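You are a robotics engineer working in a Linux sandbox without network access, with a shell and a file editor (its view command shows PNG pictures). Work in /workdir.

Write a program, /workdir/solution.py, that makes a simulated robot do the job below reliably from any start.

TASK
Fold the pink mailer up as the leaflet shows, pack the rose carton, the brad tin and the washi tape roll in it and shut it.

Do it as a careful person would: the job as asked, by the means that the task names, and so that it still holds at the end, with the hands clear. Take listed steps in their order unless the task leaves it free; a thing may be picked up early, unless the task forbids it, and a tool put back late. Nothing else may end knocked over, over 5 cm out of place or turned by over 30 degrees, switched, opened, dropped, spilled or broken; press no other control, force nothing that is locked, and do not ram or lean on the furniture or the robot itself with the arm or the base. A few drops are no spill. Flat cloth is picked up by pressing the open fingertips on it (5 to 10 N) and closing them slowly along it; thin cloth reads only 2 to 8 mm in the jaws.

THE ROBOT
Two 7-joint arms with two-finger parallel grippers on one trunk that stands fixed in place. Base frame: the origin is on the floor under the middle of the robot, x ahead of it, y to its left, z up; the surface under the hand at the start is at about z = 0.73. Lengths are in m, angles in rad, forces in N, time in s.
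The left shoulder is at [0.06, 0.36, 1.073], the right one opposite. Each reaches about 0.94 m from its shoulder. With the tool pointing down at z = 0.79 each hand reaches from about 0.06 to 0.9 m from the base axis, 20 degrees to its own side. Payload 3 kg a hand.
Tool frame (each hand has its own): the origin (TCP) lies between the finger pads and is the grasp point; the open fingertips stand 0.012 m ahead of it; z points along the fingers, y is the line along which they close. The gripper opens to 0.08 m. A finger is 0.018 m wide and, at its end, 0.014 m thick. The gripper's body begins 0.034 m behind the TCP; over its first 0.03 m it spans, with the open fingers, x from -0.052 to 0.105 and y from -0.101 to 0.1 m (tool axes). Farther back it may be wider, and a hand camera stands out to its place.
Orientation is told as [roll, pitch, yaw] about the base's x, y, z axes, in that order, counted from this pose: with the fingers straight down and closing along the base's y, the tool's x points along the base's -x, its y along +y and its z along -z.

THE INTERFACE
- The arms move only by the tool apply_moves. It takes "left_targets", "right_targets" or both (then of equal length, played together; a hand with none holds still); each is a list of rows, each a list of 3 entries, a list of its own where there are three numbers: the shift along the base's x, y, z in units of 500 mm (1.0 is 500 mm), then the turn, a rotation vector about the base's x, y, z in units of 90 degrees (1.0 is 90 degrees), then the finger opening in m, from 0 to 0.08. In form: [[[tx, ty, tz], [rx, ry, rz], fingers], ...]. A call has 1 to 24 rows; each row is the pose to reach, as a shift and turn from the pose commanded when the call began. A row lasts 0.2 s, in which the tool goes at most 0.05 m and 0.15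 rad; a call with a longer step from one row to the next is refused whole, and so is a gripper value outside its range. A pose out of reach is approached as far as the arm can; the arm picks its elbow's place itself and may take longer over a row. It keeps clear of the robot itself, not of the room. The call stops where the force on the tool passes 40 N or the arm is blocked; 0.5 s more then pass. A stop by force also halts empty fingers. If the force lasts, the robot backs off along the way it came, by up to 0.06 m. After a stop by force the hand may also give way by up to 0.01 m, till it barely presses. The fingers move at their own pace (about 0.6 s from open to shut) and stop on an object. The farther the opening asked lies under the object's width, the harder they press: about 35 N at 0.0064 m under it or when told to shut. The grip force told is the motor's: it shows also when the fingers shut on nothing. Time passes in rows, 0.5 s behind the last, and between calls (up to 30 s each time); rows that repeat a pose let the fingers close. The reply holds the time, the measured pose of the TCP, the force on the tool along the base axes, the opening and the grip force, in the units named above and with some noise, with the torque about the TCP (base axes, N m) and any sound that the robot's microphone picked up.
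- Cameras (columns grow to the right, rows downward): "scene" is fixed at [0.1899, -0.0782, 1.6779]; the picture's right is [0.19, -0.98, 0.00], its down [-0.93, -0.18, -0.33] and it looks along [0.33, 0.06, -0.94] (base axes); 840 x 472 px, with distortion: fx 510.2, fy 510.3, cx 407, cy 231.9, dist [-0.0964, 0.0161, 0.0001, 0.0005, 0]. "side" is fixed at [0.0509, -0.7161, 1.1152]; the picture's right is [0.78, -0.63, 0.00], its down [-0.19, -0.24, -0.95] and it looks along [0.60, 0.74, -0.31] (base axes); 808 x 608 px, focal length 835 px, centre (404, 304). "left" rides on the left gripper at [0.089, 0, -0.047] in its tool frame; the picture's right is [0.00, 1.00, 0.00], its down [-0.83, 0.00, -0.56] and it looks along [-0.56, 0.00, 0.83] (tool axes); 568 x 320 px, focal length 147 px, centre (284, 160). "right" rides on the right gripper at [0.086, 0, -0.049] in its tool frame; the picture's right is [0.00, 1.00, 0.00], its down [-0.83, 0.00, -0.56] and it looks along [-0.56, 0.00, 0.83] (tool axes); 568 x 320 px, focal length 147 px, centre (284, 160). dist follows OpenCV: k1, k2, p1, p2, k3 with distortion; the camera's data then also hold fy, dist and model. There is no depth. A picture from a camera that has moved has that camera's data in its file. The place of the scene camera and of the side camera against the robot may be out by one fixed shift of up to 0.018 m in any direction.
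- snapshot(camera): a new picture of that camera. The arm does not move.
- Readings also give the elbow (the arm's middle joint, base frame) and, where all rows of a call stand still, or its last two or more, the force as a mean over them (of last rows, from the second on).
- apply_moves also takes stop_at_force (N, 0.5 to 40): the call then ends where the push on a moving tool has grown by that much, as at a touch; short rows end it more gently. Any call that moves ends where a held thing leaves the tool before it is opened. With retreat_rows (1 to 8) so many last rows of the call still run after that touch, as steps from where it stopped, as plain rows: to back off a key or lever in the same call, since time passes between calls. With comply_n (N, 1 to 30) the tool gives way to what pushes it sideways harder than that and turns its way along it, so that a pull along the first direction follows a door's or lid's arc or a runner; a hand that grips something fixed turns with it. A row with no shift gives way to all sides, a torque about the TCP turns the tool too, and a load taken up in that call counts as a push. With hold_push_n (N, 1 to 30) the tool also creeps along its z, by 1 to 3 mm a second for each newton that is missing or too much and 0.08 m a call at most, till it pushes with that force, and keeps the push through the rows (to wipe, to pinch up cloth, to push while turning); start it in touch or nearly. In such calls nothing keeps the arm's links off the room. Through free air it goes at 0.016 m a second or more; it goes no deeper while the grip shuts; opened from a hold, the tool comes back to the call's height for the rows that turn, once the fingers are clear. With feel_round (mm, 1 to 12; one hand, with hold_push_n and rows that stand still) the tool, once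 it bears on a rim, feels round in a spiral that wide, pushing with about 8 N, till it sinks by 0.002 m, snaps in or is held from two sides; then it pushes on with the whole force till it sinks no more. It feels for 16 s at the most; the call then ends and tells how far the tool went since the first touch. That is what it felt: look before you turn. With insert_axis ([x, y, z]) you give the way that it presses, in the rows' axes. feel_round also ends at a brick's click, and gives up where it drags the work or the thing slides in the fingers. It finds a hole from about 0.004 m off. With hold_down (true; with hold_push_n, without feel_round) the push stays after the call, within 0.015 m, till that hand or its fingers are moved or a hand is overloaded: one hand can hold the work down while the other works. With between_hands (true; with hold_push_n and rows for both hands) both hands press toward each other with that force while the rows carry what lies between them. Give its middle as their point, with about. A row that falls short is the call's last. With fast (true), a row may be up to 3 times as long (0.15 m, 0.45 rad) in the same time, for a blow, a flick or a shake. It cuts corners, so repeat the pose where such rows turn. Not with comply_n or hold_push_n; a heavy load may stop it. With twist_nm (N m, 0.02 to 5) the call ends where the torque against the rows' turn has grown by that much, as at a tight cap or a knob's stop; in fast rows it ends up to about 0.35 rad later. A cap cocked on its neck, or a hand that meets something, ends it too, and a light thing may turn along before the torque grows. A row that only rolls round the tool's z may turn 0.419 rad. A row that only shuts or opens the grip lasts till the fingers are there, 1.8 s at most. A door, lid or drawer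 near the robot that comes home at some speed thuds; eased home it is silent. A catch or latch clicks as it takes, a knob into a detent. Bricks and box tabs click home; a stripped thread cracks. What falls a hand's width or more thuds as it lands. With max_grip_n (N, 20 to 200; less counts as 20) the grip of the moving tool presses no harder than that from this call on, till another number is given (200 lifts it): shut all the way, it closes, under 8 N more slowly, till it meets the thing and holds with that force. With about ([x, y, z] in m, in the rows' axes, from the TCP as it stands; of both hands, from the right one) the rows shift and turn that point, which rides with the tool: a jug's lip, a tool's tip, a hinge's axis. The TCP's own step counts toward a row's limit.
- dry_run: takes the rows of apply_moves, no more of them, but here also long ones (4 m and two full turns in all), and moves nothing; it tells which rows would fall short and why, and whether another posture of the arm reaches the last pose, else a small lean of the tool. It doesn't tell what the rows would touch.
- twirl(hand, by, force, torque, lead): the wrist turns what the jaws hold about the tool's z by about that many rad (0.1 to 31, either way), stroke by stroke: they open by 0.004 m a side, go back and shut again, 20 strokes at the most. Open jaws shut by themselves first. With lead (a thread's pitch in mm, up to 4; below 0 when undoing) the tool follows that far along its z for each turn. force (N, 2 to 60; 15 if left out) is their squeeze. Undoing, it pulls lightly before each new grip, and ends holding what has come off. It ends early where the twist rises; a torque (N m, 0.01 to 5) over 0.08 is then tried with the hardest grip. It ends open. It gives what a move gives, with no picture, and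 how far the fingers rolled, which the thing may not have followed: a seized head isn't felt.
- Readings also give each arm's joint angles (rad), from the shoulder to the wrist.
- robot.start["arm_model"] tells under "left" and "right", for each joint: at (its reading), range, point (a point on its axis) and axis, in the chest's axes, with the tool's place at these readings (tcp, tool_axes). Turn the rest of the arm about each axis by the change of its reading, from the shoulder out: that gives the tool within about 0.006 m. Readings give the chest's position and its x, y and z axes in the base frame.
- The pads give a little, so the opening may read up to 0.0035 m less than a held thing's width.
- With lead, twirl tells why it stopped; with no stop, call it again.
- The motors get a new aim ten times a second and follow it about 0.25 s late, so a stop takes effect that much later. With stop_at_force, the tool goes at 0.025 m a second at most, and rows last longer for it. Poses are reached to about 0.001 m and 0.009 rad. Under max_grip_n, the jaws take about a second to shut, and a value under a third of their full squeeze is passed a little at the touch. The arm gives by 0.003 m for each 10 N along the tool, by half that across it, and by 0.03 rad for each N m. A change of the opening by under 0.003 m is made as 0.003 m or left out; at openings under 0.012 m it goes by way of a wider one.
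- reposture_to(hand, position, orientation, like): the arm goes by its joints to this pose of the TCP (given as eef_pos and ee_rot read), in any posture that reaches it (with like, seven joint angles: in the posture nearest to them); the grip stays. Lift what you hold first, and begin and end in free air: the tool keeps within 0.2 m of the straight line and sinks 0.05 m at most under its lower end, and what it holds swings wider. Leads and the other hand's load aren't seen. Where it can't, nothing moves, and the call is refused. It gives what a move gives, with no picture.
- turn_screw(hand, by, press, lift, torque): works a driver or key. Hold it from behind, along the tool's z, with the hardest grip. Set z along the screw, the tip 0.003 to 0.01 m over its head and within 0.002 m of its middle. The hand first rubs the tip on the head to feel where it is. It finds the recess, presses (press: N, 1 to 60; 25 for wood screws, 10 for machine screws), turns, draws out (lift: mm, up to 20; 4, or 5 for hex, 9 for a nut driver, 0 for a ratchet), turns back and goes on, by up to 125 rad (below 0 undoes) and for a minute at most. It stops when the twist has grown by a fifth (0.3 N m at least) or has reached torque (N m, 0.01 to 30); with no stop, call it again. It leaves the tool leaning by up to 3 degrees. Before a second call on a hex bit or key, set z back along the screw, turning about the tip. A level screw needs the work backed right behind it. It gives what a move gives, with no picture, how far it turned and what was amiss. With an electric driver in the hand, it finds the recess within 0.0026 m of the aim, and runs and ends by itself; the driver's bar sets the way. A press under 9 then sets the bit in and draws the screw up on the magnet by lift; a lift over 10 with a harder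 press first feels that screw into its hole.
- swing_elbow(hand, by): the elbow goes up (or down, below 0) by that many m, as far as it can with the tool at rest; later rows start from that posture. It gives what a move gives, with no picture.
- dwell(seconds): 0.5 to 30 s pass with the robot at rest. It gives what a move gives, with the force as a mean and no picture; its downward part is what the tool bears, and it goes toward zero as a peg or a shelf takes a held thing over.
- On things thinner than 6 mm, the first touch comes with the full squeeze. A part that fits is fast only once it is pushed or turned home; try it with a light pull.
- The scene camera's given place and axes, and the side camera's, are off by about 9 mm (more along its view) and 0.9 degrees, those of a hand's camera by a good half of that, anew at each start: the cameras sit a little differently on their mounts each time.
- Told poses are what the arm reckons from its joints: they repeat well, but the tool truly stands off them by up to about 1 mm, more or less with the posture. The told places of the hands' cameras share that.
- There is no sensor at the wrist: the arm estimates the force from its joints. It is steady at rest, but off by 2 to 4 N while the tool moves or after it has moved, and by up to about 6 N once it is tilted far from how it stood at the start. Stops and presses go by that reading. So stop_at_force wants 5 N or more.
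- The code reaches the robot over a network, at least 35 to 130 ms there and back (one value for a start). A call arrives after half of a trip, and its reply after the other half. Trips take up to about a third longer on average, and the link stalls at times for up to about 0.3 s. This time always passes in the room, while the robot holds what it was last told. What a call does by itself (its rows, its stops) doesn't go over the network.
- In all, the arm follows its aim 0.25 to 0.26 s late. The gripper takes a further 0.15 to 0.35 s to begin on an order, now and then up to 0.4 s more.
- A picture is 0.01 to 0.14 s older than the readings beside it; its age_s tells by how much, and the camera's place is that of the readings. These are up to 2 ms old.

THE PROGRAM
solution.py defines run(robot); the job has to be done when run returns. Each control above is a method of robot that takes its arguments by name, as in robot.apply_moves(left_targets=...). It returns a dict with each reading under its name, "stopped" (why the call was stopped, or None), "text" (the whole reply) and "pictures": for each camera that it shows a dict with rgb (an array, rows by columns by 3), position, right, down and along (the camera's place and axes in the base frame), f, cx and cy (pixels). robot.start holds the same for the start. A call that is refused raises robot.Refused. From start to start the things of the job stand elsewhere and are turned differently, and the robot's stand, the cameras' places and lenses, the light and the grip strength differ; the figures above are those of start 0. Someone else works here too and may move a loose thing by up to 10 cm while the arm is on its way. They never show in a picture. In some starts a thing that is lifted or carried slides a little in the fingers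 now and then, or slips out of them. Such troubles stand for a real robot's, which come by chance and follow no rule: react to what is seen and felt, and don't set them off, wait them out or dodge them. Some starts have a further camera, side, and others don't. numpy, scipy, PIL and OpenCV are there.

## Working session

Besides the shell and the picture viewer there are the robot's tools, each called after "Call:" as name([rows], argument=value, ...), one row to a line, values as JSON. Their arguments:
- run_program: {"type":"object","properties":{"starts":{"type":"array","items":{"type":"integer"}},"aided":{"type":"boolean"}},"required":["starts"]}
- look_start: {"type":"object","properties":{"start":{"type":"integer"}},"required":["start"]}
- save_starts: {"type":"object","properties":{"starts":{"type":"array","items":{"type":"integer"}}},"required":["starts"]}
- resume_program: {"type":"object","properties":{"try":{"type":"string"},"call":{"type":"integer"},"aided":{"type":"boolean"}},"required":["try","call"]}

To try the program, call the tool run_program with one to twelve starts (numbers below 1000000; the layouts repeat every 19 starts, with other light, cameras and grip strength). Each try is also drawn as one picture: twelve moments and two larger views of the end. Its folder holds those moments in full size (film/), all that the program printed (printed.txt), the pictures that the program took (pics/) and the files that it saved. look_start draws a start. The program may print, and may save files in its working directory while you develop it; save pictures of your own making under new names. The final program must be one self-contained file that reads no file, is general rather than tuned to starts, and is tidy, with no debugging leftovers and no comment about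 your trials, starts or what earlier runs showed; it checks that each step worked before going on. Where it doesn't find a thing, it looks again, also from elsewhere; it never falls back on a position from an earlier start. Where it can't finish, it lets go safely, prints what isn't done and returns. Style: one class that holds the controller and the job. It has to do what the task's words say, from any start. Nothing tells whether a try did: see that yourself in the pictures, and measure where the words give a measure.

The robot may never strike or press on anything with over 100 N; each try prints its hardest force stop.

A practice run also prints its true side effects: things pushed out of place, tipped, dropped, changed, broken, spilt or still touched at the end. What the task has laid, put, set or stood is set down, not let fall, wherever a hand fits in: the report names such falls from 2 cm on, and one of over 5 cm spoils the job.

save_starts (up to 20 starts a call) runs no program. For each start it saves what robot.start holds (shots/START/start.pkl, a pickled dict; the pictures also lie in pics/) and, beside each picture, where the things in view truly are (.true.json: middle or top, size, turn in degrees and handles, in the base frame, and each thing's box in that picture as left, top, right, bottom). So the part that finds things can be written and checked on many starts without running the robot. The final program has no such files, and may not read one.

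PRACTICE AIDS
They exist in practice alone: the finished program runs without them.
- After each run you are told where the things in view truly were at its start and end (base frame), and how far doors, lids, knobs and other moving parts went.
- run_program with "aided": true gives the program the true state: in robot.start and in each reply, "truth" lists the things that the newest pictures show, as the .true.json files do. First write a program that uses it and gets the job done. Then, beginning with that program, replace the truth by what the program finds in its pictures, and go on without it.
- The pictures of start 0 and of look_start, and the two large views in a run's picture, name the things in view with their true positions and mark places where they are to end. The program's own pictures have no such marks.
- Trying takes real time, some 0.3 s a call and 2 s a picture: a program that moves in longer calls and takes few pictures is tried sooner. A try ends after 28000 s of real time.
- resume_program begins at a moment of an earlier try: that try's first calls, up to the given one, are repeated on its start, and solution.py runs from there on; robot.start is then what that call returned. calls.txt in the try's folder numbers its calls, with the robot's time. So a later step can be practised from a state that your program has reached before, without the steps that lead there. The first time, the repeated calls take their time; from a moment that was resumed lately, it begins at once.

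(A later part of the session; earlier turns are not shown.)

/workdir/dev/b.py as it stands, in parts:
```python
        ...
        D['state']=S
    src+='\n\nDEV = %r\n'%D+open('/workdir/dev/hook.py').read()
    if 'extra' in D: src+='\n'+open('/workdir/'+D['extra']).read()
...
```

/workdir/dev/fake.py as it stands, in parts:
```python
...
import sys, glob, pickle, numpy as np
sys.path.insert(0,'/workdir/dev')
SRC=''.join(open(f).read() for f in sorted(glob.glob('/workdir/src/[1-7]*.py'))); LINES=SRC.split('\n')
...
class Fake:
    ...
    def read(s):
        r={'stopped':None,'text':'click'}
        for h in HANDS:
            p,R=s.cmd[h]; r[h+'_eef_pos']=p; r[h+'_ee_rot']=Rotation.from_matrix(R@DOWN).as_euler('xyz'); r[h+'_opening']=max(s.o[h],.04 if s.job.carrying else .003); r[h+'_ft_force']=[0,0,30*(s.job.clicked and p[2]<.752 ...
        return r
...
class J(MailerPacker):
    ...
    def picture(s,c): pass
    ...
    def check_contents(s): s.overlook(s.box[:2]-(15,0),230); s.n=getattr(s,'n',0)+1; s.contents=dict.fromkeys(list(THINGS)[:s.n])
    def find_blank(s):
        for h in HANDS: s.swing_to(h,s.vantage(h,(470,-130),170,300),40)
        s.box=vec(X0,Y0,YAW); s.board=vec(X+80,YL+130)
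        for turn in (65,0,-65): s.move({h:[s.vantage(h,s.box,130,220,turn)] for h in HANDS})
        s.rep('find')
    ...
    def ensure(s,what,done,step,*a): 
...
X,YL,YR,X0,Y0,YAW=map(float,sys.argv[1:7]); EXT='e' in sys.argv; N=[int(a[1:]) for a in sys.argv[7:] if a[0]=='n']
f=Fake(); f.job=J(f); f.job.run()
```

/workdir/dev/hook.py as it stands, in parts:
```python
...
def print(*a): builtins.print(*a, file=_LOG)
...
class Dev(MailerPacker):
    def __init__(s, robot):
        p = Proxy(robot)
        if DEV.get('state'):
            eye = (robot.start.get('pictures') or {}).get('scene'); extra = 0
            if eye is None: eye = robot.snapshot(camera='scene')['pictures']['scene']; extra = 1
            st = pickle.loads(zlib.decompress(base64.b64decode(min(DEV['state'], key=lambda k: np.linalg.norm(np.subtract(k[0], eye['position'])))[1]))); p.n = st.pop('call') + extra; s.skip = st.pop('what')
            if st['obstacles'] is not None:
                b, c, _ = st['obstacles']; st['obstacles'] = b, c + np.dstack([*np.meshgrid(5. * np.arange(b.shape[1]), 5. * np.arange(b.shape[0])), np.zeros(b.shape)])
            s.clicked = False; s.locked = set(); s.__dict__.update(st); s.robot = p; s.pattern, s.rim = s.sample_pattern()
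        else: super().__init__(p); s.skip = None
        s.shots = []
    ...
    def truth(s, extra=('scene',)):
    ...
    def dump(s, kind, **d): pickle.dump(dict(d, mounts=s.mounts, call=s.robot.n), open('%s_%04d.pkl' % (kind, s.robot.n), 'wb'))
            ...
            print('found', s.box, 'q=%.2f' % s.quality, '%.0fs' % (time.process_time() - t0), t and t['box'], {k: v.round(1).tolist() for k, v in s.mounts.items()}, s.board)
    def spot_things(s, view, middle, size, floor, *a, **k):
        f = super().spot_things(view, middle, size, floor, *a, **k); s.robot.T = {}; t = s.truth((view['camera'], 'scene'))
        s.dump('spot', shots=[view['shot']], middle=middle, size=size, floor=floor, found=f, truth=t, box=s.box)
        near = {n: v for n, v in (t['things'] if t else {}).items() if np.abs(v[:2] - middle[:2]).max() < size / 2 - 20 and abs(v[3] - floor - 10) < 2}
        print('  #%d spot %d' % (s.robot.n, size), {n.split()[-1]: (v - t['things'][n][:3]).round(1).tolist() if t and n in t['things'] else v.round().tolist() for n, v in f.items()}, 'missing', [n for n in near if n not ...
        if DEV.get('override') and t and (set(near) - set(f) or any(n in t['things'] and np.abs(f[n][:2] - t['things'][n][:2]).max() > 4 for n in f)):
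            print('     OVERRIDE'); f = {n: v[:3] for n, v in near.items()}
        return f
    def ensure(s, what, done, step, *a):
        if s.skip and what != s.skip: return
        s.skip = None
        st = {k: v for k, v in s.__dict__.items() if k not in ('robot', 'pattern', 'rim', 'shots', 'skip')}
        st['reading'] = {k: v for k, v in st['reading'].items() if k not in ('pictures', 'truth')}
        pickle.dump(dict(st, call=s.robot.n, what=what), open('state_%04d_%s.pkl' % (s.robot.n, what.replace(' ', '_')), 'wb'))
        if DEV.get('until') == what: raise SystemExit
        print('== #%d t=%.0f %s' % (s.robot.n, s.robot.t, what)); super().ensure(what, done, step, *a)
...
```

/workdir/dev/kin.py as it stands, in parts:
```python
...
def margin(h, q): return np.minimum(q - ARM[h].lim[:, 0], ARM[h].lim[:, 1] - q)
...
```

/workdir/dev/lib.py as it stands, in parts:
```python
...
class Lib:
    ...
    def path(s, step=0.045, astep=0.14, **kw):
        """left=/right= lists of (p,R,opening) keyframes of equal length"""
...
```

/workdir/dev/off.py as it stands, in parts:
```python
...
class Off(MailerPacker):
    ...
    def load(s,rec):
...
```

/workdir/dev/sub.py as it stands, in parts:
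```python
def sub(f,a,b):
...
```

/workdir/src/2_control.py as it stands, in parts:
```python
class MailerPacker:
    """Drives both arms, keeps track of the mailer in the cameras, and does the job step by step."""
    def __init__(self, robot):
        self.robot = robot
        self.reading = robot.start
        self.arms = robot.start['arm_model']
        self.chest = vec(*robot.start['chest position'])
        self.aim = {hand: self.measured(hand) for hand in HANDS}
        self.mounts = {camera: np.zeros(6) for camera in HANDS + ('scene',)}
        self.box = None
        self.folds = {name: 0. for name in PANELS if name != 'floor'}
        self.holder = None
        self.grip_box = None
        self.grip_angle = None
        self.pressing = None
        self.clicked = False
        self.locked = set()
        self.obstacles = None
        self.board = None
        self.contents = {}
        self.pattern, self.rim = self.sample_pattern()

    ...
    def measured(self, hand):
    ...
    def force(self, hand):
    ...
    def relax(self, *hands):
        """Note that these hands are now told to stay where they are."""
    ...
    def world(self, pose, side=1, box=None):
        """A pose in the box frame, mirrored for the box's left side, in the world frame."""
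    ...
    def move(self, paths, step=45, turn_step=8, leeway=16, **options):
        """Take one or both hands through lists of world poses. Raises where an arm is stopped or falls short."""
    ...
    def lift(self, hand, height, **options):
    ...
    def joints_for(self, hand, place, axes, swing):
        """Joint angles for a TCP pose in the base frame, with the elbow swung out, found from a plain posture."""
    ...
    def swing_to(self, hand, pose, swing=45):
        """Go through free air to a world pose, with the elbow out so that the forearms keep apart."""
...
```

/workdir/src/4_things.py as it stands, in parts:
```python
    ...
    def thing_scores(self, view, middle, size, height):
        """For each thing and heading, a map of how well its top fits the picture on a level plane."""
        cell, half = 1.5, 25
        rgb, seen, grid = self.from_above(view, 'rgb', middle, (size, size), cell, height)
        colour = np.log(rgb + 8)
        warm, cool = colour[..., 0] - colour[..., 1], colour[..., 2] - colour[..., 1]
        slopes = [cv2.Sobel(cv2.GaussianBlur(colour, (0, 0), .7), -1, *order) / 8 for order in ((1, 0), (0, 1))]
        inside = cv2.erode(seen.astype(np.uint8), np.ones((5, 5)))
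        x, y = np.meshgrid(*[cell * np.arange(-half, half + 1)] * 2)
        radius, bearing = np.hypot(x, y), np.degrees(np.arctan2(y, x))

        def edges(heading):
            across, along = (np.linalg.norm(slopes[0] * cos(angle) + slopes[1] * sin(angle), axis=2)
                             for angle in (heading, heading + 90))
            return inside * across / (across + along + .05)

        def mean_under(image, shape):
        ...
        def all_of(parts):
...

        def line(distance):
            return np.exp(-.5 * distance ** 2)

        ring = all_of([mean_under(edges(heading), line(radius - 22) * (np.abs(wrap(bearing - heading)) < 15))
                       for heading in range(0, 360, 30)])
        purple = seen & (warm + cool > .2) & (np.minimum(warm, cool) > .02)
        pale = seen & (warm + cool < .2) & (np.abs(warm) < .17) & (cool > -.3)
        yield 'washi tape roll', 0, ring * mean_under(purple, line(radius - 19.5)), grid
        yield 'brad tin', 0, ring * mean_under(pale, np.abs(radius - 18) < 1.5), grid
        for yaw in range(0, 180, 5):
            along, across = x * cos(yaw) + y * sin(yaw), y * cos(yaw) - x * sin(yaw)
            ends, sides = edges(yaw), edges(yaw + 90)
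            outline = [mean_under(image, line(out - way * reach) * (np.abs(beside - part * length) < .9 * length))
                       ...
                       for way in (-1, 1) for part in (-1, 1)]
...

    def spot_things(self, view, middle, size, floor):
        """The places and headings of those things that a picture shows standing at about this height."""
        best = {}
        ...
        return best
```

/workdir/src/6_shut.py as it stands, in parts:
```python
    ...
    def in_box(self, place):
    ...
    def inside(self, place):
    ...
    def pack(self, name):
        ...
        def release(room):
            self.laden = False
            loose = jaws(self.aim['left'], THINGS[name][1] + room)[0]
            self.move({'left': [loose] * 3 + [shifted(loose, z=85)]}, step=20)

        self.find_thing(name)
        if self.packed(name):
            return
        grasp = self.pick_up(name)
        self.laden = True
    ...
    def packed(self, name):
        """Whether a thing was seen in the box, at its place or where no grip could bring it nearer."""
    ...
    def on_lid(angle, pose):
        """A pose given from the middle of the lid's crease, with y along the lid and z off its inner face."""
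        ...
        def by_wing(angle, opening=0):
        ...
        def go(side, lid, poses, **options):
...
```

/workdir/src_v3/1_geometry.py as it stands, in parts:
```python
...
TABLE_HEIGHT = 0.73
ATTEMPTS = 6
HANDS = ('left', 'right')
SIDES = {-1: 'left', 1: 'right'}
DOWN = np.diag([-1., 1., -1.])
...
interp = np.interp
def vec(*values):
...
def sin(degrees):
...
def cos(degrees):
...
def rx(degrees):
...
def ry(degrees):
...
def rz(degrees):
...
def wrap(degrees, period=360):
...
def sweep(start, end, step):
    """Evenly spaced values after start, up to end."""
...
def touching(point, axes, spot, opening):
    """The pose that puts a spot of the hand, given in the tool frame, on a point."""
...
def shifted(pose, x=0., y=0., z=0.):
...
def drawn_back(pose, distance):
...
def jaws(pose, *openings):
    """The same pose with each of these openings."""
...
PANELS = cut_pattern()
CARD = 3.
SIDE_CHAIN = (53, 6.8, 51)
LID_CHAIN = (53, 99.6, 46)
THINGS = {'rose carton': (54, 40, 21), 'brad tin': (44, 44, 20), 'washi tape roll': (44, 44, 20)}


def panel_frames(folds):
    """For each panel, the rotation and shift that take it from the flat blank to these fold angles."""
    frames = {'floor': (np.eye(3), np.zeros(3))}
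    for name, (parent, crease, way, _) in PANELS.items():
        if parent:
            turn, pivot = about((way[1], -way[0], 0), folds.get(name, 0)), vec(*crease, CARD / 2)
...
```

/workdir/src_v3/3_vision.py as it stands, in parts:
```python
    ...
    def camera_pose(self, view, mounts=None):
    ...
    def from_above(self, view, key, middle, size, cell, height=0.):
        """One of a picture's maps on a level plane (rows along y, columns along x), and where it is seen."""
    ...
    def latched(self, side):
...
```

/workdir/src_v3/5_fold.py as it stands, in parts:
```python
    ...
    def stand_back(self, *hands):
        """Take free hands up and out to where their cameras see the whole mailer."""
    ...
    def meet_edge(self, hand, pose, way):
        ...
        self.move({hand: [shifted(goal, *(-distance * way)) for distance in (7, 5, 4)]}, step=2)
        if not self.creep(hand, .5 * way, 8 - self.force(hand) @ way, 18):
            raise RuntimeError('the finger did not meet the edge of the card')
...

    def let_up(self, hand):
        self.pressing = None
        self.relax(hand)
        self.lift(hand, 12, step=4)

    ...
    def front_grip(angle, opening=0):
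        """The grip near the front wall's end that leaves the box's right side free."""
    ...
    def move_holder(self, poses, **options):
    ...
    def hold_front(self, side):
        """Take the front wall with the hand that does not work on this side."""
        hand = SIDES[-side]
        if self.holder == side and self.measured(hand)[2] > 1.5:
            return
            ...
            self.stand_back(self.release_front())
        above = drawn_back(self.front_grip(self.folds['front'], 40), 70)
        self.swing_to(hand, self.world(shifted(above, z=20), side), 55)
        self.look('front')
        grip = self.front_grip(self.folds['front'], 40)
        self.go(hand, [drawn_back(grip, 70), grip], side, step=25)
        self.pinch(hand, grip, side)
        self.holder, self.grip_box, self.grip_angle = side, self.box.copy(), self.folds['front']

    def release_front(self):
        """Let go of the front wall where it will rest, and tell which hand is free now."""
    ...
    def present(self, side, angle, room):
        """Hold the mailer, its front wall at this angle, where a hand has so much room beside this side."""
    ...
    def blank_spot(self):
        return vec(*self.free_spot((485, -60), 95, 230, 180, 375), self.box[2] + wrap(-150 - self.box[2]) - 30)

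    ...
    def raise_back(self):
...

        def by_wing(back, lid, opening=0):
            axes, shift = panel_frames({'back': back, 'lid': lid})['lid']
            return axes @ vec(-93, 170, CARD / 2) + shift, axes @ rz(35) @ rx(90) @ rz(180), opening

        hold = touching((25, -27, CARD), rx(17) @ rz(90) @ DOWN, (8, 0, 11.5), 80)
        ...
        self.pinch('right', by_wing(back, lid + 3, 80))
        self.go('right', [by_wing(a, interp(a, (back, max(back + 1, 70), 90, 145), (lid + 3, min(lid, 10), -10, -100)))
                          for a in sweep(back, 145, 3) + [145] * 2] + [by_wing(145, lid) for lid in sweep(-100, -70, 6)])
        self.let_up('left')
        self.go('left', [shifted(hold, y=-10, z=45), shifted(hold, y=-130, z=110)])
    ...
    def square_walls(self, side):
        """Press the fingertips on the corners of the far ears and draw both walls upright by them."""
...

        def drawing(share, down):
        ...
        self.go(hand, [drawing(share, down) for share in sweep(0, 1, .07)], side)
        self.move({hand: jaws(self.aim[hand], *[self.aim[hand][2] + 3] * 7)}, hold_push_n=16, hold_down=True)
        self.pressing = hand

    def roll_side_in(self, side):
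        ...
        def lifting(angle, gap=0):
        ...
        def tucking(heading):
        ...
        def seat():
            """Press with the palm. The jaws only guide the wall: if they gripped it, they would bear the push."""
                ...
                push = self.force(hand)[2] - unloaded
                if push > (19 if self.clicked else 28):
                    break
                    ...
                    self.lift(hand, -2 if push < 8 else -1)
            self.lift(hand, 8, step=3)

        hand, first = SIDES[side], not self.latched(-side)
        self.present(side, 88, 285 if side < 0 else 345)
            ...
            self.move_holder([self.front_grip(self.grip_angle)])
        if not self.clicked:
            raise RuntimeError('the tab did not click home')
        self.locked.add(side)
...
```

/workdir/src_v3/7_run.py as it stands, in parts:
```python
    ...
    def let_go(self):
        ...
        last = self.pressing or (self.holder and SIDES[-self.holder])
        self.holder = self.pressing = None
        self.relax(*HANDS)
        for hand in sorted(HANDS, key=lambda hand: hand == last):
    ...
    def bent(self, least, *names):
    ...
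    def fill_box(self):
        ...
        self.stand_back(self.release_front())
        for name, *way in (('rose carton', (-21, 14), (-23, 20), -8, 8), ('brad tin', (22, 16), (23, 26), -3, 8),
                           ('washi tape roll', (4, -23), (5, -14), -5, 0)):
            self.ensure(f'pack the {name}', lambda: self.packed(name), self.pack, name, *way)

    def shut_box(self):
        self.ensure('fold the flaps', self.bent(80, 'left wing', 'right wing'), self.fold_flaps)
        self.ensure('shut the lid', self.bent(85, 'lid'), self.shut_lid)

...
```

```bash
cd /workdir && cat > /tmp/ed1.py <<'EOF'
import sys; sys.path.insert(0,'/workdir/dev')
from sub import sub
sub(2,"""        self.locked = set()
        self.obstacles = None
        self.board = None
        self.contents = {}
""","""        self.laden = False
        self.curled = set()
        self.locked = set()
        self.lid_home = False
        self.obstacles = None
        self.board = None
        self.things = {}
""")
sub(1,"CARD = 3.\n","CARD, BOARD = 3., 6.\n")
sub(1,"""'washi tape roll': (44, 44, 20)}
""","""'washi tape roll': (44, 44, 20)}
# Where each thing comes down in the box, where it is slid to, and the offset and tilt of the grip on it.
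STOWING = {
    'rose carton': {'over': (-21, 14), 'goal': (-23, 20), 'grip': (-8, 8)},
    'brad tin': {'over': (22, 16), 'goal': (23, 26), 'grip': (-3, 8)},
    'washi tape roll': {'over': (4, -23), 'goal': (5, -14), 'grip': (-5, 0)},
}
""")
s=open('/workdir/src/4_things.py').read()
i=s.index("        yield 'washi tape roll'")
s=s[:i]+'''        scores = {'washi tape roll': [(0, ring * mean_under(purple, line(radius - 19.5)))], 'rose carton': [],
                  'brad tin': [(0, ring * mean_under(pale, np.abs(radius - 18) < 1.5))]}
        for yaw in range(0, 180, 5):
            along, across = x * cos(yaw) + y * sin(yaw), y * cos(yaw) - x * sin(yaw)
            pairs = (edges(yaw), along, 27, across, 10), (edges(yaw + 90), across, 20, along, 13)
            outline = [mean_under(image, line(out - way * reach) * (np.abs(beside - part * length) < .9 * length))
                       for image, out, reach, beside, length in pairs for way in (-1, 1) for part in (-1, 1)]
            border = (np.abs(along) < 24) & (np.abs(across) < 17) & ((np.abs(along) > 20) | (np.abs(across) > 13))
            scores['rose carton'].append((yaw, all_of(outline) * mean_under(pale, border)))
        return scores, grid

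    def spot_things(self, middle, size):
        """Note the place, heading and footing of each thing that the left hand's camera shows around a place."""
        view, top = self.picture('left'), 20.5
        scores, grid = self.thing_scores(view, middle, size, CARD + top)
        green = self.from_above(view, 'warm', middle, (size, size), CELL, BOARD)[0] < -.12
        eye, free = self.camera_pose(view)[0], np.ones(green.shape)
        for name, least in (('washi tape roll', .5), ('rose carton', .5), ('brad tin', .42)):
            yaw, score = max(scores[name], key=lambda pair: (pair[1] * free).max())
            score = score * free
            if score.max() > least:
                distance = np.linalg.norm(grid - grid[np.unravel_index(score.argmax(), score.shape)], axis=2)
                peak = np.clip(score - .85 * score.max(), 0, None) * (distance < 4)
                place = np.tensordot(peak, grid, 2) / peak.sum()
                floor = CARD if self.inside(place) else BOARD * (green[np.abs(distance - 34) < 4].mean() > .3)
                place = eye + (place - eye) * (eye[2] - floor - top) / (eye[2] - place[2])
                self.things[name] = vec(*place[:2], yaw, floor)
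                free = free * (distance > 34)
'''
s=s.replace("        cell, half = 1.5, 25\n","").replace("(size, size), cell, height)","(size, size), CELL, height)").replace("[cell * np.arange(-half, half + 1)]","[CELL * np.arange(-25, 26)]")
open('/workdir/src/4_things.py','w').write(s)
sub(1,"ATTEMPTS = 6\n","ATTEMPTS = 6\nCELL = 1.5\n")

sub(5,"8 - self.force(hand) @ way, 18)","7 - self.force(hand) @ way, 24)")
sub(5,"""        self.pressing = None
        self.relax(hand)
        self.lift(hand, 12, step=4)""","""        if self.pressing == hand:
            self.pressing = None
            self.relax(hand)
        self.lift(hand, 18, step=4)""")
sub(5,"""        above = drawn_back(self.front_grip(self.folds['front'], 40), 70)
""","""        above = drawn_back(self.front_grip(min(self.folds['front'], 77), 40), 70)
""")
sub(5,"""        grip = self.front_grip(self.folds['front'], 40)
        self.go(hand, [drawn_back(grip, 70), grip], side, step=25)
""","""        entry, grip = self.front_grip(min(self.folds['front'], 78), 40), self.front_grip(self.folds['front'], 40)
        self.go(hand, [drawn_back(entry, 70), entry, grip], side, step=25)
""")
sub(5,"95, 230, 180, 375)","95, 230, 190, 375)")
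sub(5,"""        def by_wing(back, lid, opening=0):
            axes, shift = panel_frames({'back': back, 'lid': lid})['lid']
            return axes @ vec(-93, 170, CARD / 2) + shift, axes @ rz(35) @ rx(90) @ rz(180), opening
""","""        def by_wing(back, lid, opening=0, taut=0):
            axes, shift = panel_frames({'back': back, 'lid': lid})['lid']
            return axes @ vec(-93, 170 + taut, CARD / 2) + shift, axes @ rz(35) @ rx(90) @ rz(180), opening

        def hauling(angle):
            trailing = interp(angle, (back, max(back + 1, 70), 90, 145), (lid + 3, min(lid, 10), -10, -100))
            return by_wing(angle, trailing, 0, interp(angle, (45, 65, 100, 125), (0, 3.5, 3.5, 0)))
""")
sub(5,"""        self.go('right', [by_wing(a, interp(a, (back, max(back + 1, 70), 90, 145), (lid + 3, min(lid, 10), -10, -100)))
                          for a in sweep(back, 145, 3) + [145] * 2] + [by_wing(145, lid) for lid in sweep(-100, -70, 6)])
""","""        self.go('right', [hauling(a) for a in sweep(back, 145, 3) + [145] * 2]
                + [by_wing(145, a) for a in sweep(-100, -70, 6)])
""")
sub(5,"""        hand = SIDES[-side]
        self.swing_to(hand, self.world(drawing(0, -80), side))""","""        hand = self.release_front()
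        self.swing_to(hand, self.world(drawing(0, -80), side))""")
sub(5,"""        self.move({hand: jaws(self.aim[hand], *[self.aim[hand][2] + 3] * 7)}, hold_push_n=16, hold_down=True)
        self.pressing = hand
""","""        self.move({hand: jaws(self.aim[hand], self.measured(hand)[2] + 6.5) * 7}, hold_push_n=15, hold_down=True)
        self.pressing = hand

    def spread_walls(self, side):
        \"\"\"Open the fingers between the front and the back wall, so that neither leans in under the side's top.\"\"\"
        def between(height, opening):
            return touching((-60, 0, height), ry(-20) @ DOWN, (0, 0, 12), opening)

        hand = SIDES[-side]
        self.let_up(hand)
        self.go(hand, [between(72, 56), between(44, 56)], side, step=10)
        self.go(hand, jaws(between(44, 56), 64, 70, 75, 75), side)
""")
sub(5,"if push > (19 if self.clicked else 28):","if push > (14 if self.clicked else 19):")
sub(5,"            self.lift(hand, 8, step=3)\n","            self.lift(hand, 4, step=3)\n")
s=open('/workdir/src/5_fold.py').read()
i=s.index("        hand, first = SIDES[side], not self.latched(-side)"); j=s.index("        if not self.clicked:\n            raise")
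s=s[:i]+'''        hand, first, again = SIDES[side], not self.latched(-side), side in self.curled
        self.present(side, 88, 285 if side < 0 else 345)
        if again:
            if first:
                self.square_walls(side)
            self.swing_to(hand, self.world(shifted(tucking(176), x=60, z=100), side), 35)
            self.go(hand, [shifted(tucking(176), x=x, z=z) for x, z in ((55, 10), (30, 10), (10, 6))], side, step=15)
        else:
            self.swing_to(hand, self.world(shifted(lifting(30, 20), z=60), side), 35)
            self.go(hand, [lifting(30, 20)] + [lifting(angle) for angle in [30] + sweep(30, 90, 4.5)], side)
        self.go(hand, [tucking(heading) for heading in (176, 178, 180, 180)], side, step=10)
        if first and not again:
            self.folds.update({f'{hand} outer': 91, f'{hand} top': 68, f'{hand} inner': 20,
                               f'{hand} front ear': 95, f'{hand} back ear': 95})
            self.square_walls(side)
        unloaded, self.clicked = self.force(hand)[2], False
        self.go(hand, [tucking(heading) for heading in sweep(180, 248, 4) + sweep(248, 270, 2) + [270] * 2], side)
        self.curled.add(side)
        self.folds.update({f'{hand} outer': 50, f'{hand} top': 54, f'{hand} inner': 62})
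        seat()
        if first and not self.clicked:
            self.spread_walls(side)
            seat()
        self.lift(hand, 6, step=3)
        self.move({hand: jaws(self.aim[hand], 22, 30, 30 if self.clicked else 55)})
        self.lift(hand, 60, step=20)
        if first:
            self.let_up(SIDES[-side])
            self.stand_back(SIDES[-side])
        else:
            self.move_holder([self.front_grip(self.grip_angle)])
'''+s[j:]
open('/workdir/src/5_fold.py','w').write(s.rstrip('\n')+'\n')
sub(7,"""        for name, *way in (('rose carton', (-21, 14), (-23, 20), -8, 8), ('brad tin', (22, 16), (23, 26), -3, 8),
                           ('washi tape roll', (4, -23), (5, -14), -5, 0)):
            self.ensure(f'pack the {name}', lambda: self.packed(name), self.pack, name, *way)
""","""        for name in THINGS:
            self.ensure(f'pack the {name}', lambda: self.packed(name), self.pack, name)
""")
sub(7,"self.bent(85, 'lid'), self.shut_lid)","lambda: self.lid_home and self.folds['lid'] > 76, self.shut_lid)")
sub(7,"        self.holder = self.pressing = None\n","        self.holder, self.pressing, self.laden = None, None, False\n")

# dev hook
s=open('/workdir/dev/hook.py').read()
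i=s.index("    def spot_things(s, view"); j=s.index("    def ensure(s, what")
s=s[:i]+'''    def spot_things(s, middle, size):
        old = dict(s.things); s.shots = []; super().spot_things(middle, size); s.robot.T = {}; t = s.truth(('left', 'scene'))
        f = {n: v for n, v in s.things.items() if old.get(n) is not v}
        s.dump('spot', shots=s.shots, middle=middle, size=size, found=f, truth=t, box=s.box)
        near = {n: v for n, v in (t['things'] if t else {}).items() if np.abs(v[:2] - middle[:2]).max() < size / 2 - 20}
        def err(n, v):
            e = v - t['things'][n][:4] + vec(0, 0, 0, THINGS[n][2] / 2); e[2] = wrap(e[2], 180) * ('carton' in n); return e.round(1).tolist()
        print('  #%d spot %d' % (s.robot.n, size), ' '.join('%s %s%s' % (n.split()[-1], 'err%s' % err(n, v) if t and n in t['things'] else v.round().tolist(), ' in%s' % s.in_box(v).round() if s.inside(v) else '') for n, v in f.items()), *(['MISSING', [n for n in near if n not in f]] if set(near) - set(f) else []))
'''+s[j:]
s=s.replace("s.clicked = False; s.locked = set();","s.clicked = s.laden = s.lid_home = False; s.locked = set(); s.curled = set(); s.things = {};")
open('/workdir/dev/hook.py','w').write(s)
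s=open('/workdir/dev/fake.py').read()
i=s.index("    def spot_things"); j=s.index("    def find_blank")
s=s[:i]+'''    def spot_things(s,middle,size):
        if size==200:
            s.n=getattr(s,'n',0)+1; n=list(THINGS)[s.n-1]; s.things[n]=vec(*s.world((vec(*(STOWING[n]['goal'] if s.n>1 else (-38,20)),0),DOWN,0))[0][:2],0,3)
        else:
            for i,n in enumerate(THINGS):
                if n not in s.things: s.things[n]=vec(s.board[0],s.board[1]+90*(1-i),CY,6)
    def pick_up(s,name): s.width=THINGS[name][1]/1000; return super().pick_up(name)
    def lower(s,hand,pose): s.move({hand:[pose]},step=5); return 0
'''+s[j:]
s=s.replace("max(s.o[h],.04 if s.job.carrying else .003)","max(s.o[h],s.job.width if s.job.carrying else .0045)").replace("f=Fake();","CY=float(([a[1:] for a in sys.argv[7:] if a[0]=='c']+[40])[0]); f=Fake();")
open('/workdir/dev/fake.py','w').write(s)
EOF
python3 /tmp/ed1.py && python3 dev/b.py final && tail -n 3 src/4_things.py src/6_shut.py && awk 'length>120{print FILENAME":"FNR": "length}' src/*.py; time python3 dev/fake.py 480 180 -450 480 -60 -120
```

```text
==> src/4_things.py <==
                place = eye + (place - eye) * (eye[2] - floor - top) / (eye[2] - place[2])
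                self.things[name] = vec(*place[:2], yaw, floor)
                free = free * (distance > 34)

==> src/6_shut.py <==
        self.stand_back(*HANDS)
        self.look('lid')

src/5_fold.py:93: 123
src/5_fold.py:121: 121
src/5_fold.py:170: 125
src/5_fold.py:273: 127
src/5_fold.py:297: 122
src/5_fold.py:299: 122
src/6_shut.py:80: 124
src/6_shut.py:170: 124
src/6_shut.py:207: 125
find                       t= 15 [ 480.  -60. -120.] (0.21, 'right', 4) arm 228 hand 99 err 0 
turn the blank             t= 43 [ 480.  -60. -180.] (0.28, 'right', 4) arm 120 hand 99 err 0 
raise the front wall       t= 92 [ 480.  -60. -180.] (0.46, 'right', 4) arm 51 hand 3 err 0 
      ! hand 24.08 raise_front:903 > feel_table:760  | self.move({hand: settling(pose, 1.2) for hand, pose in poses.items()}, step=30)
      ! hand 16.79 raise_front:904  | self.meet_edge('left', by_edge(50.5, low), vec(0, 1, 0))
      ! hand 9.27 raise_front:906  | self.go('left', arc + [by_edge(48, 47), by_edge(70, 50)])
      ! hand 3.37 raise_front:909  | self.go('left', [pushing(angle) for angle in sweep(15, 153, 4) + [153] * 3 + swe
raise the back wall        t=175 [ 480.  -60. -180.] (0.34, 'right', 4) arm 90 hand 18 err 0 
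      ! hand 22.74 raise_back:962  | self.go('right', [hauling(a) for a in sweep(back, 145, 3) + [145] * 2]
      ! hand 17.71 raise_back:964 > let_up:779  | self.lift(hand, 18, step=4)
      ! hand 18.24 raise_back:965  | self.go('left', [shifted(hold, y=-10, z=45), shifted(hold, y=-130, z=110)])
fold the right ears in     t=223 [495. -60. -90.] (0.32, 'right', 4) arm 35 hand -5 err 0 
      ! hand -4.97 fold_ears:999  | self.go(hand, [at_back(angle) for angle in sweep(-20, 170, 6) + [170] * 3 + swee
      ! arm 35.22 fold_ears:999  | self.go(hand, [at_back(angle) for angle in sweep(-20, 170, 6) + [170] * 3 + swee
      ! hand 23.47 fold_ears:1000  | self.go(hand, [shifted(at_back(75, 6), z=70), shifted(at_front(-20, 6), z=70), a
      ! hand 17.08 fold_ears:1001  | self.go(hand, [at_front(angle) for angle in sweep(-20, 171, 6) + [171] * 3 + swe
fold the left ears in      t=275 [ 495. -110.  -90.] (0.25, 'left', 6) arm 91 hand -5 err 0 
      ! hand -4.73 fold_ears:999  | self.go(hand, [at_back(angle) for angle in sweep(-20, 170, 6) + [170] * 3 + swee
      ! hand 24.31 fold_ears:1000  | self.go(hand, [shifted(at_back(75, 6), z=70), shifted(at_front(-20, 6), z=70), a
      ! hand 17.22 fold_ears:1001  | self.go(hand, [at_front(angle) for angle in sweep(-20, 171, 6) + [171] * 3 + swe
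raise the left wall        t=302 [ 495. -105.  -90.] (0.43, 'left', 4) arm 182 hand 56 err 0 
raise the right wall       t=343 [495. -60. -90.] (0.32, 'right', 4) arm 182 hand 57 err 0 
roll the right wall in     t=398 [495. -60. -90.] (0.4, 'right', 4) arm 107 hand 22 err 0 
      ! hand 22.35 roll_side_in:1106  | self.go(hand, [tucking(heading) for heading in sweep(180, 248, 4) + sweep(248, 2
roll the left wall in      t=438 [ 495. -105.  -90.] (0.37, 'right', 4) arm 98 hand 3 err 0 
      ! hand 2.55 roll_side_in:1106  | self.go(hand, [tucking(heading) for heading in sweep(180, 248, 4) + sweep(248, 2
      ! hand 9.10 roll_side_in:1109 > seat:1087  | self.lift(hand, -2 if push < 8 else -1)
      ! hand 9.75 roll_side_in:1109 > seat:1088  | self.lift(hand, 4, step=3)
      ! hand 9.07 roll_side_in:1113  | self.lift(hand, 6, step=3)
      ! hand 9.07 roll_side_in:1114  | self.move({hand: jaws(self.aim[hand], 22, 30, 30 if self.clicked else 55)})
      ! hand 9.91 roll_side_in:1115  | self.lift(hand, 60, step=20)
      ! hand 11.99 roll_side_in:1120 > move_holder:793  | self.move({SIDES[-self.holder]: [self.world(pose, self.holder, self.grip_box) fo
pack the rose carton       t=481 [480. -60. -90.] (0.37, 'right', 4) arm 86 hand 38 err 0 
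pack the brad tin          t=507 [480. -60. -90.] (0.46, 'right', 4) arm 83 hand 32 err 0 
pack the washi tape roll   t=532 [480. -60. -90.] (0.46, 'right', 4) arm 86 hand 42 err 0 
fold the flaps             t=601 [480. -60. -90.] (-0.4, 'left', 6) arm 86 hand 57 err 0 
      ! j6 right -0.23 fold_flaps:1318 > flatten_wing:1297  | go(side, -35, [by_wing(a) for a in sweep(wings[side], 75, 9) + [62, 49, 36]] + j
      ! j6 left -0.40 fold_flaps:1319 > flatten_wing:1297  | go(side, -35, [by_wing(a) for a in sweep(wings[side], 75, 9) + [62, 49, 36]] + j
shut the lid               t=646 [480. -60. -90.] (0.42, 'right', 2) arm 63 hand 2 err 0 
      ! hand 2.50 shut_lid:1350  | self.go('right', [astride(46, 0, -92, 70), astride(46, 30, -94, 69), astride(46,
      ! hand 2.50 shut_lid:1352  | self.go('right', [wedging(interp(tuck, (38, 116), (46, 54)), tuck) for tuck in [
      ! hand 2.50 shut_lid:1353  | self.go('right', [wedging(angle, interp(angle, (65, 70), (116, 108))) for angle 
      ! hand 2.50 shut_lid:1354  | self.go('right', [astride(71, 44, -44), astride(72, 50, -56), astride(74, 50, -7
      ! hand 2.50 shut_lid:1355  | self.go('left', [pin(58)], -1, step=4)
      ! hand 10.25 shut_lid:1356  | self.go('left', [pin(62, 110)], -1, step=10)
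      ! hand 11.90 shut_lid:1364 > stand_back:749  | self.swing_to(hand, self.vantage(hand, (max(self.box[0], 400), self.box[1])), 40
The mailer is folded, packed and shut.
real	0m6.900s
user	0m6.:00s
sys	0m0.044s
```

```bash
cd /workdir && sed -n 95,135p src_v3/6_shut.py; ls runs/065_start16 | head -30; tail -25 runs/065_start16/log.txt; tail -5 runs/065_start16/calls.txt; cat dev/kin.py
```

```text
                       'right': [self.world(self.on_lid(*pair)) for pair in right]}, **options)

        def flatten_wing(side):
            go(side, -35, [by_wing(a) for a in sweep(0, 75, 9) + [62, 49, 36]] + jaws(by_wing(36), 15, 25, 25)
               + [drawn_back(by_wing(36, 25), 36), at_edge(35, 22)], step=20)
            go(side, -35, [at_edge(35, 3)] + [at_edge(a) for a in [35] + sweep(35, 94, 7)], step=8)
            go(side, -35, [over_wing(*place) for place in ((62, 30, 40), (54, 26, 32), (46, 20, 24), (42, 14, 17), (42, 8, 10))]
               + jaws(over_wing(42, 6.5, 8), 0, 0, 0), step=5)

        lid = max(self.folds['lid'], -37)
        self.swing_to('left', self.world(self.on_lid(lid, drawn_back(by_wing(0, 50), 70)), -1))
        go(-1, lid, [by_wing(0, 50)], step=20)
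        self.pinch('left', self.on_lid(lid, by_wing(0, 50)), -1)
        go(-1, -15, [by_wing(0)])
        self.swing_to('right', self.world(self.on_lid(-15, drawn_back(by_tuck(0, 40), 60))))
        go(1, -15, [by_tuck(0, 40)], step=20)
        self.pinch('right', self.on_lid(-15, by_tuck(0, 40)))
        bends = [(interp(a, (0, 84), (-15, -40)), a) for a in sweep(0, 84, 8) + [70, 56, 42]]
        both([(lid, by_wing(0)) for lid, _ in bends], [(lid, by_tuck(a)) for lid, a in bends])
        clear = drawn_back(by_tuck(42, 25), 40)
        go(1, bends[-1][0], jaws(by_tuck(42), 15, 25, 25) + [clear, shifted(clear, x=100)], step=25)
        go(-1, -35, [by_wing(0)])
        self.swing_to('right', self.world(self.on_lid(-35, drawn_back(by_wing(0, 40), 70))))
        go(1, -35, [by_wing(0, 40)], step=20)
        self.pinch('right', self.on_lid(-35, by_wing(0, 40)))
        flatten_wing(1)
        flatten_wing(-1)
        away = [(-35, over_wing(42, opening - 3, opening)) for opening in (20, 30, 42, 56)]
        away += [(-35, over_wing(100, 53, 56)), (-35, over_wing(160, 53, 56))]
        both(away, away, step=14)
        self.folds.update({'lid': -35, 'tuck': 38, 'left wing': 97, 'right wing': 97})
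        self.stand_back(*HANDS)
        self.look('lid', 'tuck', 'left wing', 'right wing')

    def shut_lid(self):
        """With the box pinned, swing the lid over, pinch the tuck in behind the front wall and press the lid home."""
        def pin(height, x=79):
            return touching((x, -17, height), ry(78) @ DOWN, (-8.7, 0, 11.7), 38)

        def shoving(lid, along=0, gap=0, x=-45):
            axes = rx(90 + interp(lid, (-32, 0, 46), (-8, -38, -86)))
calls.txt
film
film.png
find_0018.pkl
log.txt
look_0026.pkl
look_0037.pkl
look_0045.pkl
look_0056.pkl
look_0063.pkl
look_0095.pkl
look_0102.pkl
look_0137.pkl
look_0144.pkl
look_0172.pkl
look_0197.pkl
look_0202.pkl
look_0210.pkl
look_0224.pkl
look_0233.pkl
look_0240.pkl
look_0254.pkl
look_0259.pkl
look_0275.pkl
look_0284.pkl
look_0291.pkl
look_0307.pkl
look_0312.pkl
look_0329.pkl
look_0384.pkl
     OVERRIDE
  #614 spot 150 {'roll': [-0.5, -0.7, 96.0]} missing []
  #622 t=777 pack 0.1s q=0.86  [480. -62. -91.]  moved [-0.1 -0.4 -0.4] err [1.3 0.6 0.3] |  | 
  #632 t=789 check_contents 0.1s q=0.78  [480. -62. -91.]  moved [-1.3 -0.6 -0.3] err [0.6 0.6 0.3] |  | 
  #634 spot 200 {'roll': [-0.9, -0.1, 96.0], 'carton': [-0.8, -57.6, 155.0], 'tin': [-101.5, 22.8, 96.0]} missing []
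     OVERRIDE
== #634 t=789 fold the flaps
   #656 STOP stopped in row 9 (right hand): the held thing left the tool; the commanded pose is now the measured one [flatten_wing:1178]
   #659 force [41. 26.] [flatten_wing:1181]
  #668 t=861 fold_flaps 1.4s q=0.68  [452. -73. -75.]  moved [-28.6 -11.6  15.7] err [-0.3 -0.5  0.4] | lid -40 tuc 39 Lwin 6 Rwin 35 | Lwin 6+97 Rwin 35+71
     OVERRIDE
fold the flaps: the jaws did not close on the card
   peek trouble #680 [ 6.3 -2.5  3.6] 0 bac 90.6 lid -16.0 tuc 42.4 LFear 89.4 LBear 89.4 Lwin -4.1 Lout 89.5 Ltop 90.5 Linn 88.7 Rwin 34.6 Rtop 82.0 [1. 2. 1.] [-1.  0.  3.] l z113.9 o2.8 g32 r z187.8 o0.0 g25
  #690 t=895 recover 0.3s q=0.77  [446. -79. -73.]  moved [-5.7 -5.5  1.6] err [-0.7  0.6 -0.2] | lid -32 tuc 39 Lwin -2 Rwin 35 | 
fold the flaps: the jaws did not close on the card
   peek trouble #702 [ 5.7 -2.6  3.2] 0 bac 90.6 lid -16.1 tuc 42.2 LFear 89.4 LBear 89.4 Lwin -3.4 Lout 89.5 Ltop 90.5 Linn 88.7 Rwin 34.6 Rtop 82.0 [1. 2. 1.] [1. 1. 2.] l z114.8 o2.8 g32 r z187.6 o0.0 g25
  #712 t=928 recover 0.2s q=0.76  [437. -83. -74.]  moved [-8.3 -4.6 -0.8] err [-0.6  2.  -0. ] | lid -32 tuc 39 Rwin 35 | 
fold the flaps: the jaws did not close on the card
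   peek trouble #724 [ 5.6 -4.   3. ] 0 bac 90.5 lid -16.0 tuc 40.7 LFear 89.4 LBear 89.4 Lwin -2.8 Lout 89.5 Ltop 90.5 Linn 88.7 Rwin 34.5 Rtop 82.0 [0. 1. 2.] [ 0. -1.  3.] l z114.8 o2.8 g32 r z187.1 o0.0 g24
  #734 t=961 recover 0.3s q=0.77  [430. -86. -74.]  moved [-6.4 -5.   0. ] err [-0.9  1.6  0.2] | lid -32 tuc 39 Rwin 34 | tuc 39-5
fold the flaps: the jaws did not close on the card
   peek trouble #746 [ 4.9 -2.6  2.8] 0 bac 90.5 lid -15.9 tuc 40.2 LFear 89.4 LBear 89.4 Lwin -2.2 Lout 89.5 Ltop 90.5 Linn 88.7 Rwin 34.5 Rtop 82.0 [3. 1. 1.] [-0.  0.  3.] l z114.8 o2.8 g32 r z187.2 o0.0 g25
  #756 t=994 recover 0.2s q=0.77  [425. -87. -74.]  moved [-4.1 -2.6 -0.2] err [-0.9  1.   0.4] | lid -32 tuc 39 Rwin 34 | tuc 39-5
fold the flaps: the jaws did not close on the card
Not done: could not fold the flaps
763 1008.1 s apply_moves
764 1009.3 s apply_moves
765 1011.4 s apply_moves
766 1014.0 s apply_moves
767 1016.6 s apply_moves
import numpy as np, pickle
from scipy.spatial.transform import Rotation as Rot
R0 = np.diag([-1., 1., -1.])
def rod(a, t):
    K = np.array([[0, -a[2], a[1]], [a[2], 0, -a[0]], [-a[1], a[0], 0]]); return np.eye(3) + np.sin(t) * K + (1 - np.cos(t)) * K @ K
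def rx(a): return rod((1, 0, 0), np.radians(a))
def ry(a): return rod((0, 1, 0), np.radians(a))
def rz(a): return rod((0, 0, 1), np.radians(a))
class Arm:
    def __init__(s, m, chest=(0, 0, 1.0731)):
        s.at = np.array(m['at']); s.lim = np.array(m['range']); s.pt = np.array(m['point']) + chest; s.ax = np.array(m['axis']); s.ax /= np.linalg.norm(s.ax, axis=1)[:, None]
        s.tcp = np.array(m['tcp']) + chest; s.R = Rot.from_matrix(np.array(m['tool_axes']).T).as_matrix()
    def fk(s, q):
        R = np.eye(3); t = np.zeros(3); P = []; A = []
        for i in range(7):
            P.append(R @ s.pt[i] + t); A.append(R @ s.ax[i]); Q = rod(s.ax[i], q[i] - s.at[i]); t = t + R @ (s.pt[i] - Q @ s.pt[i]); R = R @ Q
        return R @ s.tcp + t, R @ s.R, np.array(P), np.array(A)
    def ik(s, p, R, q, it=30, lock3=None):
        q = q.copy()
        for _ in range(it):
            c, Q, P, A = s.fk(q); e = np.r_[p - c, .3 * Rot.from_matrix(R @ Q.T).as_rotvec()]
            if np.linalg.norm(e) < 2e-4: break
            J = np.vstack([np.cross(A, c - P).T, .3 * A.T])
            if lock3 is not None: J[:, 2] = 0; q[2] = lock3
            d = J.T @ np.linalg.solve(J @ J.T + 1e-4 * np.eye(6), e); q += d * min(1, .4 / np.abs(d).max())
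        return q, np.linalg.norm(e)
    def follow(s, q, p1, R1, n=8, **kw):
        p0, Q0, _, _ = s.fk(q); w = Rot.from_matrix(R1 @ Q0.T).as_rotvec()
        for k in range(1, n + 1): q, e = s.ik(p0 + (p1 - p0) * k / n, Rot.from_rotvec(w * k / n).as_matrix() @ Q0, q, **kw)
        return q, e
st = pickle.load(open('/workdir/shots/0/start.pkl', 'rb'))
ARM = {h: Arm(st['arm_model'][h]) for h in ('left', 'right')}
SH = {'left': np.array([.06, .36, 1.073]), 'right': np.array([.06, -.36, 1.073])}
def swivel(h, q):
    c, R, P, A = ARM[h].fk(q); u = P[5] - SH[h]; u /= np.linalg.norm(u); up = np.array([0, 0, 1.]) - u * u[2]; up /= np.linalg.norm(up)
    out = np.cross(up, u) * (1 if h == 'left' else -1); e = P[3] - SH[h]
    return np.degrees(np.arctan2(e @ out, e @ up))
def solve(h, p, R, sw, q=None):
    """IK with the elbow swung out by sw degrees"""
    a = ARM[h]
    if q is None:
        q = np.array([.1, .4, -.0, 2.2, 0, .6, 0.]); c, Q, _, _ = a.fk(q); w = Rot.from_matrix(R @ Q.T).as_rotvec()
        s0 = swivel(h, q)
        for k in range(1, 9): q, e = solve(h, c + (p - c) * k / 8, Rot.from_rotvec(w * k / 8).as_matrix() @ Q, s0 + (sw - s0) * min(1, k / 4), q)
        q[6] = (q[6] + 3.93) % (2 * np.pi) - 3.93
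        return q, e
    q = q.copy()
    for _ in range(25):
        c, Q, P, A = a.fk(q); s0 = swivel(h, q); e = np.r_[p - c, .3 * Rot.from_matrix(R @ Q.T).as_rotvec(), .003 * (sw - s0)]
        if np.linalg.norm(e) < 3e-4: break
        J = np.vstack([np.cross(A, c - P).T, .3 * A.T, [.003 * (swivel(h, q + 1e-4 * np.eye(7)[i]) - s0) / 1e-4 if i < 4 else 0 for i in range(7)]])
        d = J.T @ np.linalg.solve(J @ J.T + 1e-4 * np.eye(7), e); q += d * min(1, .3 / np.abs(d).max())
    return q, np.linalg.norm(e)
def margin(h, q): return np.minimum(q - ARM[h].lim[:, 0], ARM[h].lim[:, 1] - q)
def segd(a, b, c, d):
    t = np.linspace(0, 1, 12)[:, None]; P = a + (b - a) * t; u = d - c; s = np.clip((P - c) @ u / (u @ u + 1e-12), 0, 1)[:, None]; return np.linalg.norm(P - c - s * u, axis=1).min()
def caps(h, q):
    c, R, P, A = ARM[h].fk(np.array(q)); sg = -1 if h == 'left' else 1; W = P[5]; n = A[5] * sg; f = A[4] * sg; z = R[:, 2]; J = c - .208 * z
    return [(W + .085 * n, W + .06 * n - .22 * f, .05), (W, W + .04 * n, .055), (J - .02 * z, J + .07 * z, .05), (W, J, .05), (W - .22 * f, P[3], .065)]
def armgap(ql, qr): return min(segd(a, b, c, d) - r - s for a, b, r in caps('left', ql) for c, d, s in caps('right', qr))
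```

```bash
cd /workdir && cat > /tmp/k1.py <<'EOF'
import sys, glob, pickle, numpy as np
sys.path.insert(0,'/workdir/dev')
exec(''.join(open(f).read() for f in sorted(glob.glob('/workdir/src/[1-7]*.py'))))
import kin
np.set_printoptions(precision=2,suppress=True,linewidth=200)
st=pickle.load(open('/workdir/shots/0/start.pkl','rb'))
class R: start=st
j=MailerPacker(R)
for gam in (66,):
  slanted=rz(-gam)@rx(90)
  def by_wing(angle, opening=0): return vec(72, 0, 0) + ry(-angle) @ vec(31, 62, 0), ry(-angle) @ slanted, opening
  for X in (465,480,500):
   j.box=vec(X,-60,-90)
   for side in (-1,1):
    h=SIDES[side]
    for sw in (10,25,45,60,75,90):
        out=[]
        for a in (0,25,50,75):
            p,A,_=j.world(j.on_lid(-35,by_wing(a)),side); p=p/1000+[0,0,.73]
            q=j.joints_for(h,p,A,sw); m=kin.margin(h,q); out.append('j%d %.2f (j6 %.2f)'%(m.argmin()+1,m.min(),m[5]))
        print(X,h,sw,out)
EOF
python3 /tmp/k1.py
```

```text
465 left 10 ['j4 1.03 (j6 1.70)', 'j4 0.83 (j6 1.25)', 'j5 0.72 (j6 0.76)', 'j7 -0.00 (j6 0.74)']
465 left 25 ['j2 0.96 (j6 1.51)', 'j4 0.83 (j6 1.03)', 'j5 -0.89 (j6 0.57)', 'j7 0.14 (j6 0.95)']
465 left 45 ['j2 0.73 (j6 1.27)', 'j6 0.74 (j6 0.74)', 'j7 0.45 (j6 0.71)', 'j7 0.29 (j6 1.23)']
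465 left 60 ['j2 0.51 (j6 1.15)', 'j6 0.55 (j6 0.55)', 'j2 0.54 (j6 0.90)', 'j7 0.39 (j6 1.43)']
465 left 75 ['j2 0.27 (j6 1.12)', 'j2 0.26 (j6 0.77)', 'j2 0.31 (j6 1.10)', 'j2 0.37 (j6 1.63)']
465 left 90 ['j2 0.01 (j6 1.21)', 'j2 0.03 (j6 0.99)', 'j2 0.08 (j6 1.29)', 'j2 0.12 (j6 1.82)']
465 right 10 ['j4 0.96 (j6 1.80)', 'j4 0.71 (j6 1.36)', 'j4 0.66 (j6 0.89)', 'j7 -0.26 (j6 0.64)']
465 right 25 ['j4 0.94 (j6 1.62)', 'j4 0.69 (j6 1.14)', 'j6 0.22 (j6 0.22)', 'j7 0.13 (j6 0.84)']
465 right 45 ['j2 0.74 (j6 1.42)', 'j4 0.63 (j6 0.87)', 'j6 0.61 (j6 0.61)', 'j7 0.39 (j6 1.11)']
465 right 60 ['j2 0.52 (j6 1.33)', 'j4 0.58 (j6 0.75)', 'j2 0.56 (j6 0.82)', 'j7 0.54 (j6 1.32)']
465 right 75 ['j2 0.27 (j6 1.34)', 'j2 0.31 (j6 0.90)', 'j2 0.33 (j6 1.03)', 'j2 0.38 (j6 1.52)']
465 right 90 ['j2 0.03 (j6 1.43)', 'j2 0.06 (j6 1.11)', 'j2 0.09 (j6 1.25)', 'j2 0.13 (j6 1.71)']
480 left 10 ['j2 1.03 (j6 1.71)', 'j4 0.87 (j6 1.25)', 'j6 0.76 (j6 0.76)', 'j7 0.06 (j6 0.73)']
480 left 25 ['j2 0.93 (j6 1.52)', 'j4 0.87 (j6 1.04)', 'j5 -1.06 (j6 0.56)', 'j7 0.18 (j6 0.94)']
480 left 45 ['j2 0.71 (j6 1.30)', 'j6 0.76 (j6 0.76)', 'j7 0.53 (j6 0.70)', 'j7 0.32 (j6 1.22)']
480 left 60 ['j2 0.50 (j6 1.18)', 'j2 0.56 (j6 0.59)', 'j2 0.53 (j6 0.89)', 'j7 0.42 (j6 1.42)']
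480 left 75 ['j2 0.26 (j6 1.15)', 'j2 0.26 (j6 0.79)', 'j2 0.31 (j6 1.09)', 'j2 0.36 (j6 1.61)']
480 left 90 ['j2 0.01 (j6 1.23)', 'j2 0.03 (j6 1.00)', 'j2 0.07 (j6 1.29)', 'j2 0.11 (j6 1.80)']
480 right 10 ['j4 1.02 (j6 1.81)', 'j4 0.75 (j6 1.36)', 'j4 0.70 (j6 0.89)', 'j7 -0.23 (j6 0.62)']
480 right 25 ['j2 0.96 (j6 1.64)', 'j4 0.74 (j6 1.15)', 'j6 0.25 (j6 0.25)', 'j7 0.18 (j6 0.83)']
480 right 45 ['j2 0.73 (j6 1.44)', 'j4 0.68 (j6 0.88)', 'j6 0.60 (j6 0.60)', 'j7 0.43 (j6 1.10)']
480 right 60 ['j2 0.51 (j6 1.36)', 'j2 0.58 (j6 0.78)', 'j2 0.55 (j6 0.82)', 'j7 0.57 (j6 1.31)']
480 right 75 ['j2 0.27 (j6 1.36)', 'j2 0.30 (j6 0.92)', 'j2 0.32 (j6 1.03)', 'j2 0.38 (j6 1.51)']
480 right 90 ['j2 0.02 (j6 1.45)', 'j2 0.06 (j6 1.12)', 'j2 0.09 (j6 1.24)', 'j2 0.12 (j6 1.70)']
500 left 10 ['j2 1.00 (j6 1.73)', 'j4 0.93 (j6 1.26)', 'j6 0.76 (j6 0.76)', 'j7 0.14 (j6 0.72)']
500 left 25 ['j2 0.90 (j6 1.54)', 'j4 0.93 (j6 1.05)', 'j7 -0.14 (j6 0.43)', 'j7 0.24 (j6 0.92)']
500 left 45 ['j2 0.69 (j6 1.33)', 'j6 0.78 (j6 0.78)', 'j7 0.66 (j6 0.68)', 'j7 0.37 (j6 1.20)']
500 left 60 ['j2 0.48 (j6 1.22)', 'j2 0.54 (j6 0.63)', 'j2 0.52 (j6 0.88)', 'j7 0.47 (j6 1.40)']
500 left 75 ['j2 0.25 (j6 1.19)', 'j2 0.26 (j6 0.81)', 'j2 0.30 (j6 1.08)', 'j2 0.36 (j6 1.59)']
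500 left 90 ['j2 0.00 (j6 1.27)', 'j2 0.02 (j6 1.01)', 'j2 0.06 (j6 1.28)', 'j2 0.11 (j6 1.78)']
500 right 10 ['j2 1.03 (j6 1.83)', 'j4 0.81 (j6 1.37)', 'j4 0.75 (j6 0.89)', 'j7 -0.12 (j6 0.60)']
500 right 25 ['j2 0.93 (j6 1.66)', 'j4 0.80 (j6 1.16)', 'j6 0.29 (j6 0.29)', 'j7 0.25 (j6 0.81)']
500 right 45 ['j2 0.70 (j6 1.47)', 'j4 0.74 (j6 0.91)', 'j6 0.60 (j6 0.60)', 'j7 0.48 (j6 1.09)']
500 right 60 ['j2 0.49 (j6 1.39)', 'j2 0.57 (j6 0.82)', 'j2 0.54 (j6 0.81)', 'j7 0.60 (j6 1.29)']
500 right 75 ['j2 0.25 (j6 1.39)', 'j2 0.30 (j6 0.94)', 'j2 0.31 (j6 1.03)', 'j2 0.37 (j6 1.49)']
500 right 90 ['j2 0.01 (j6 1.48)', 'j2 0.05 (j6 1.14)', 'j2 0.08 (j6 1.24)', 'j2 0.12 (j6 1.69)']
```

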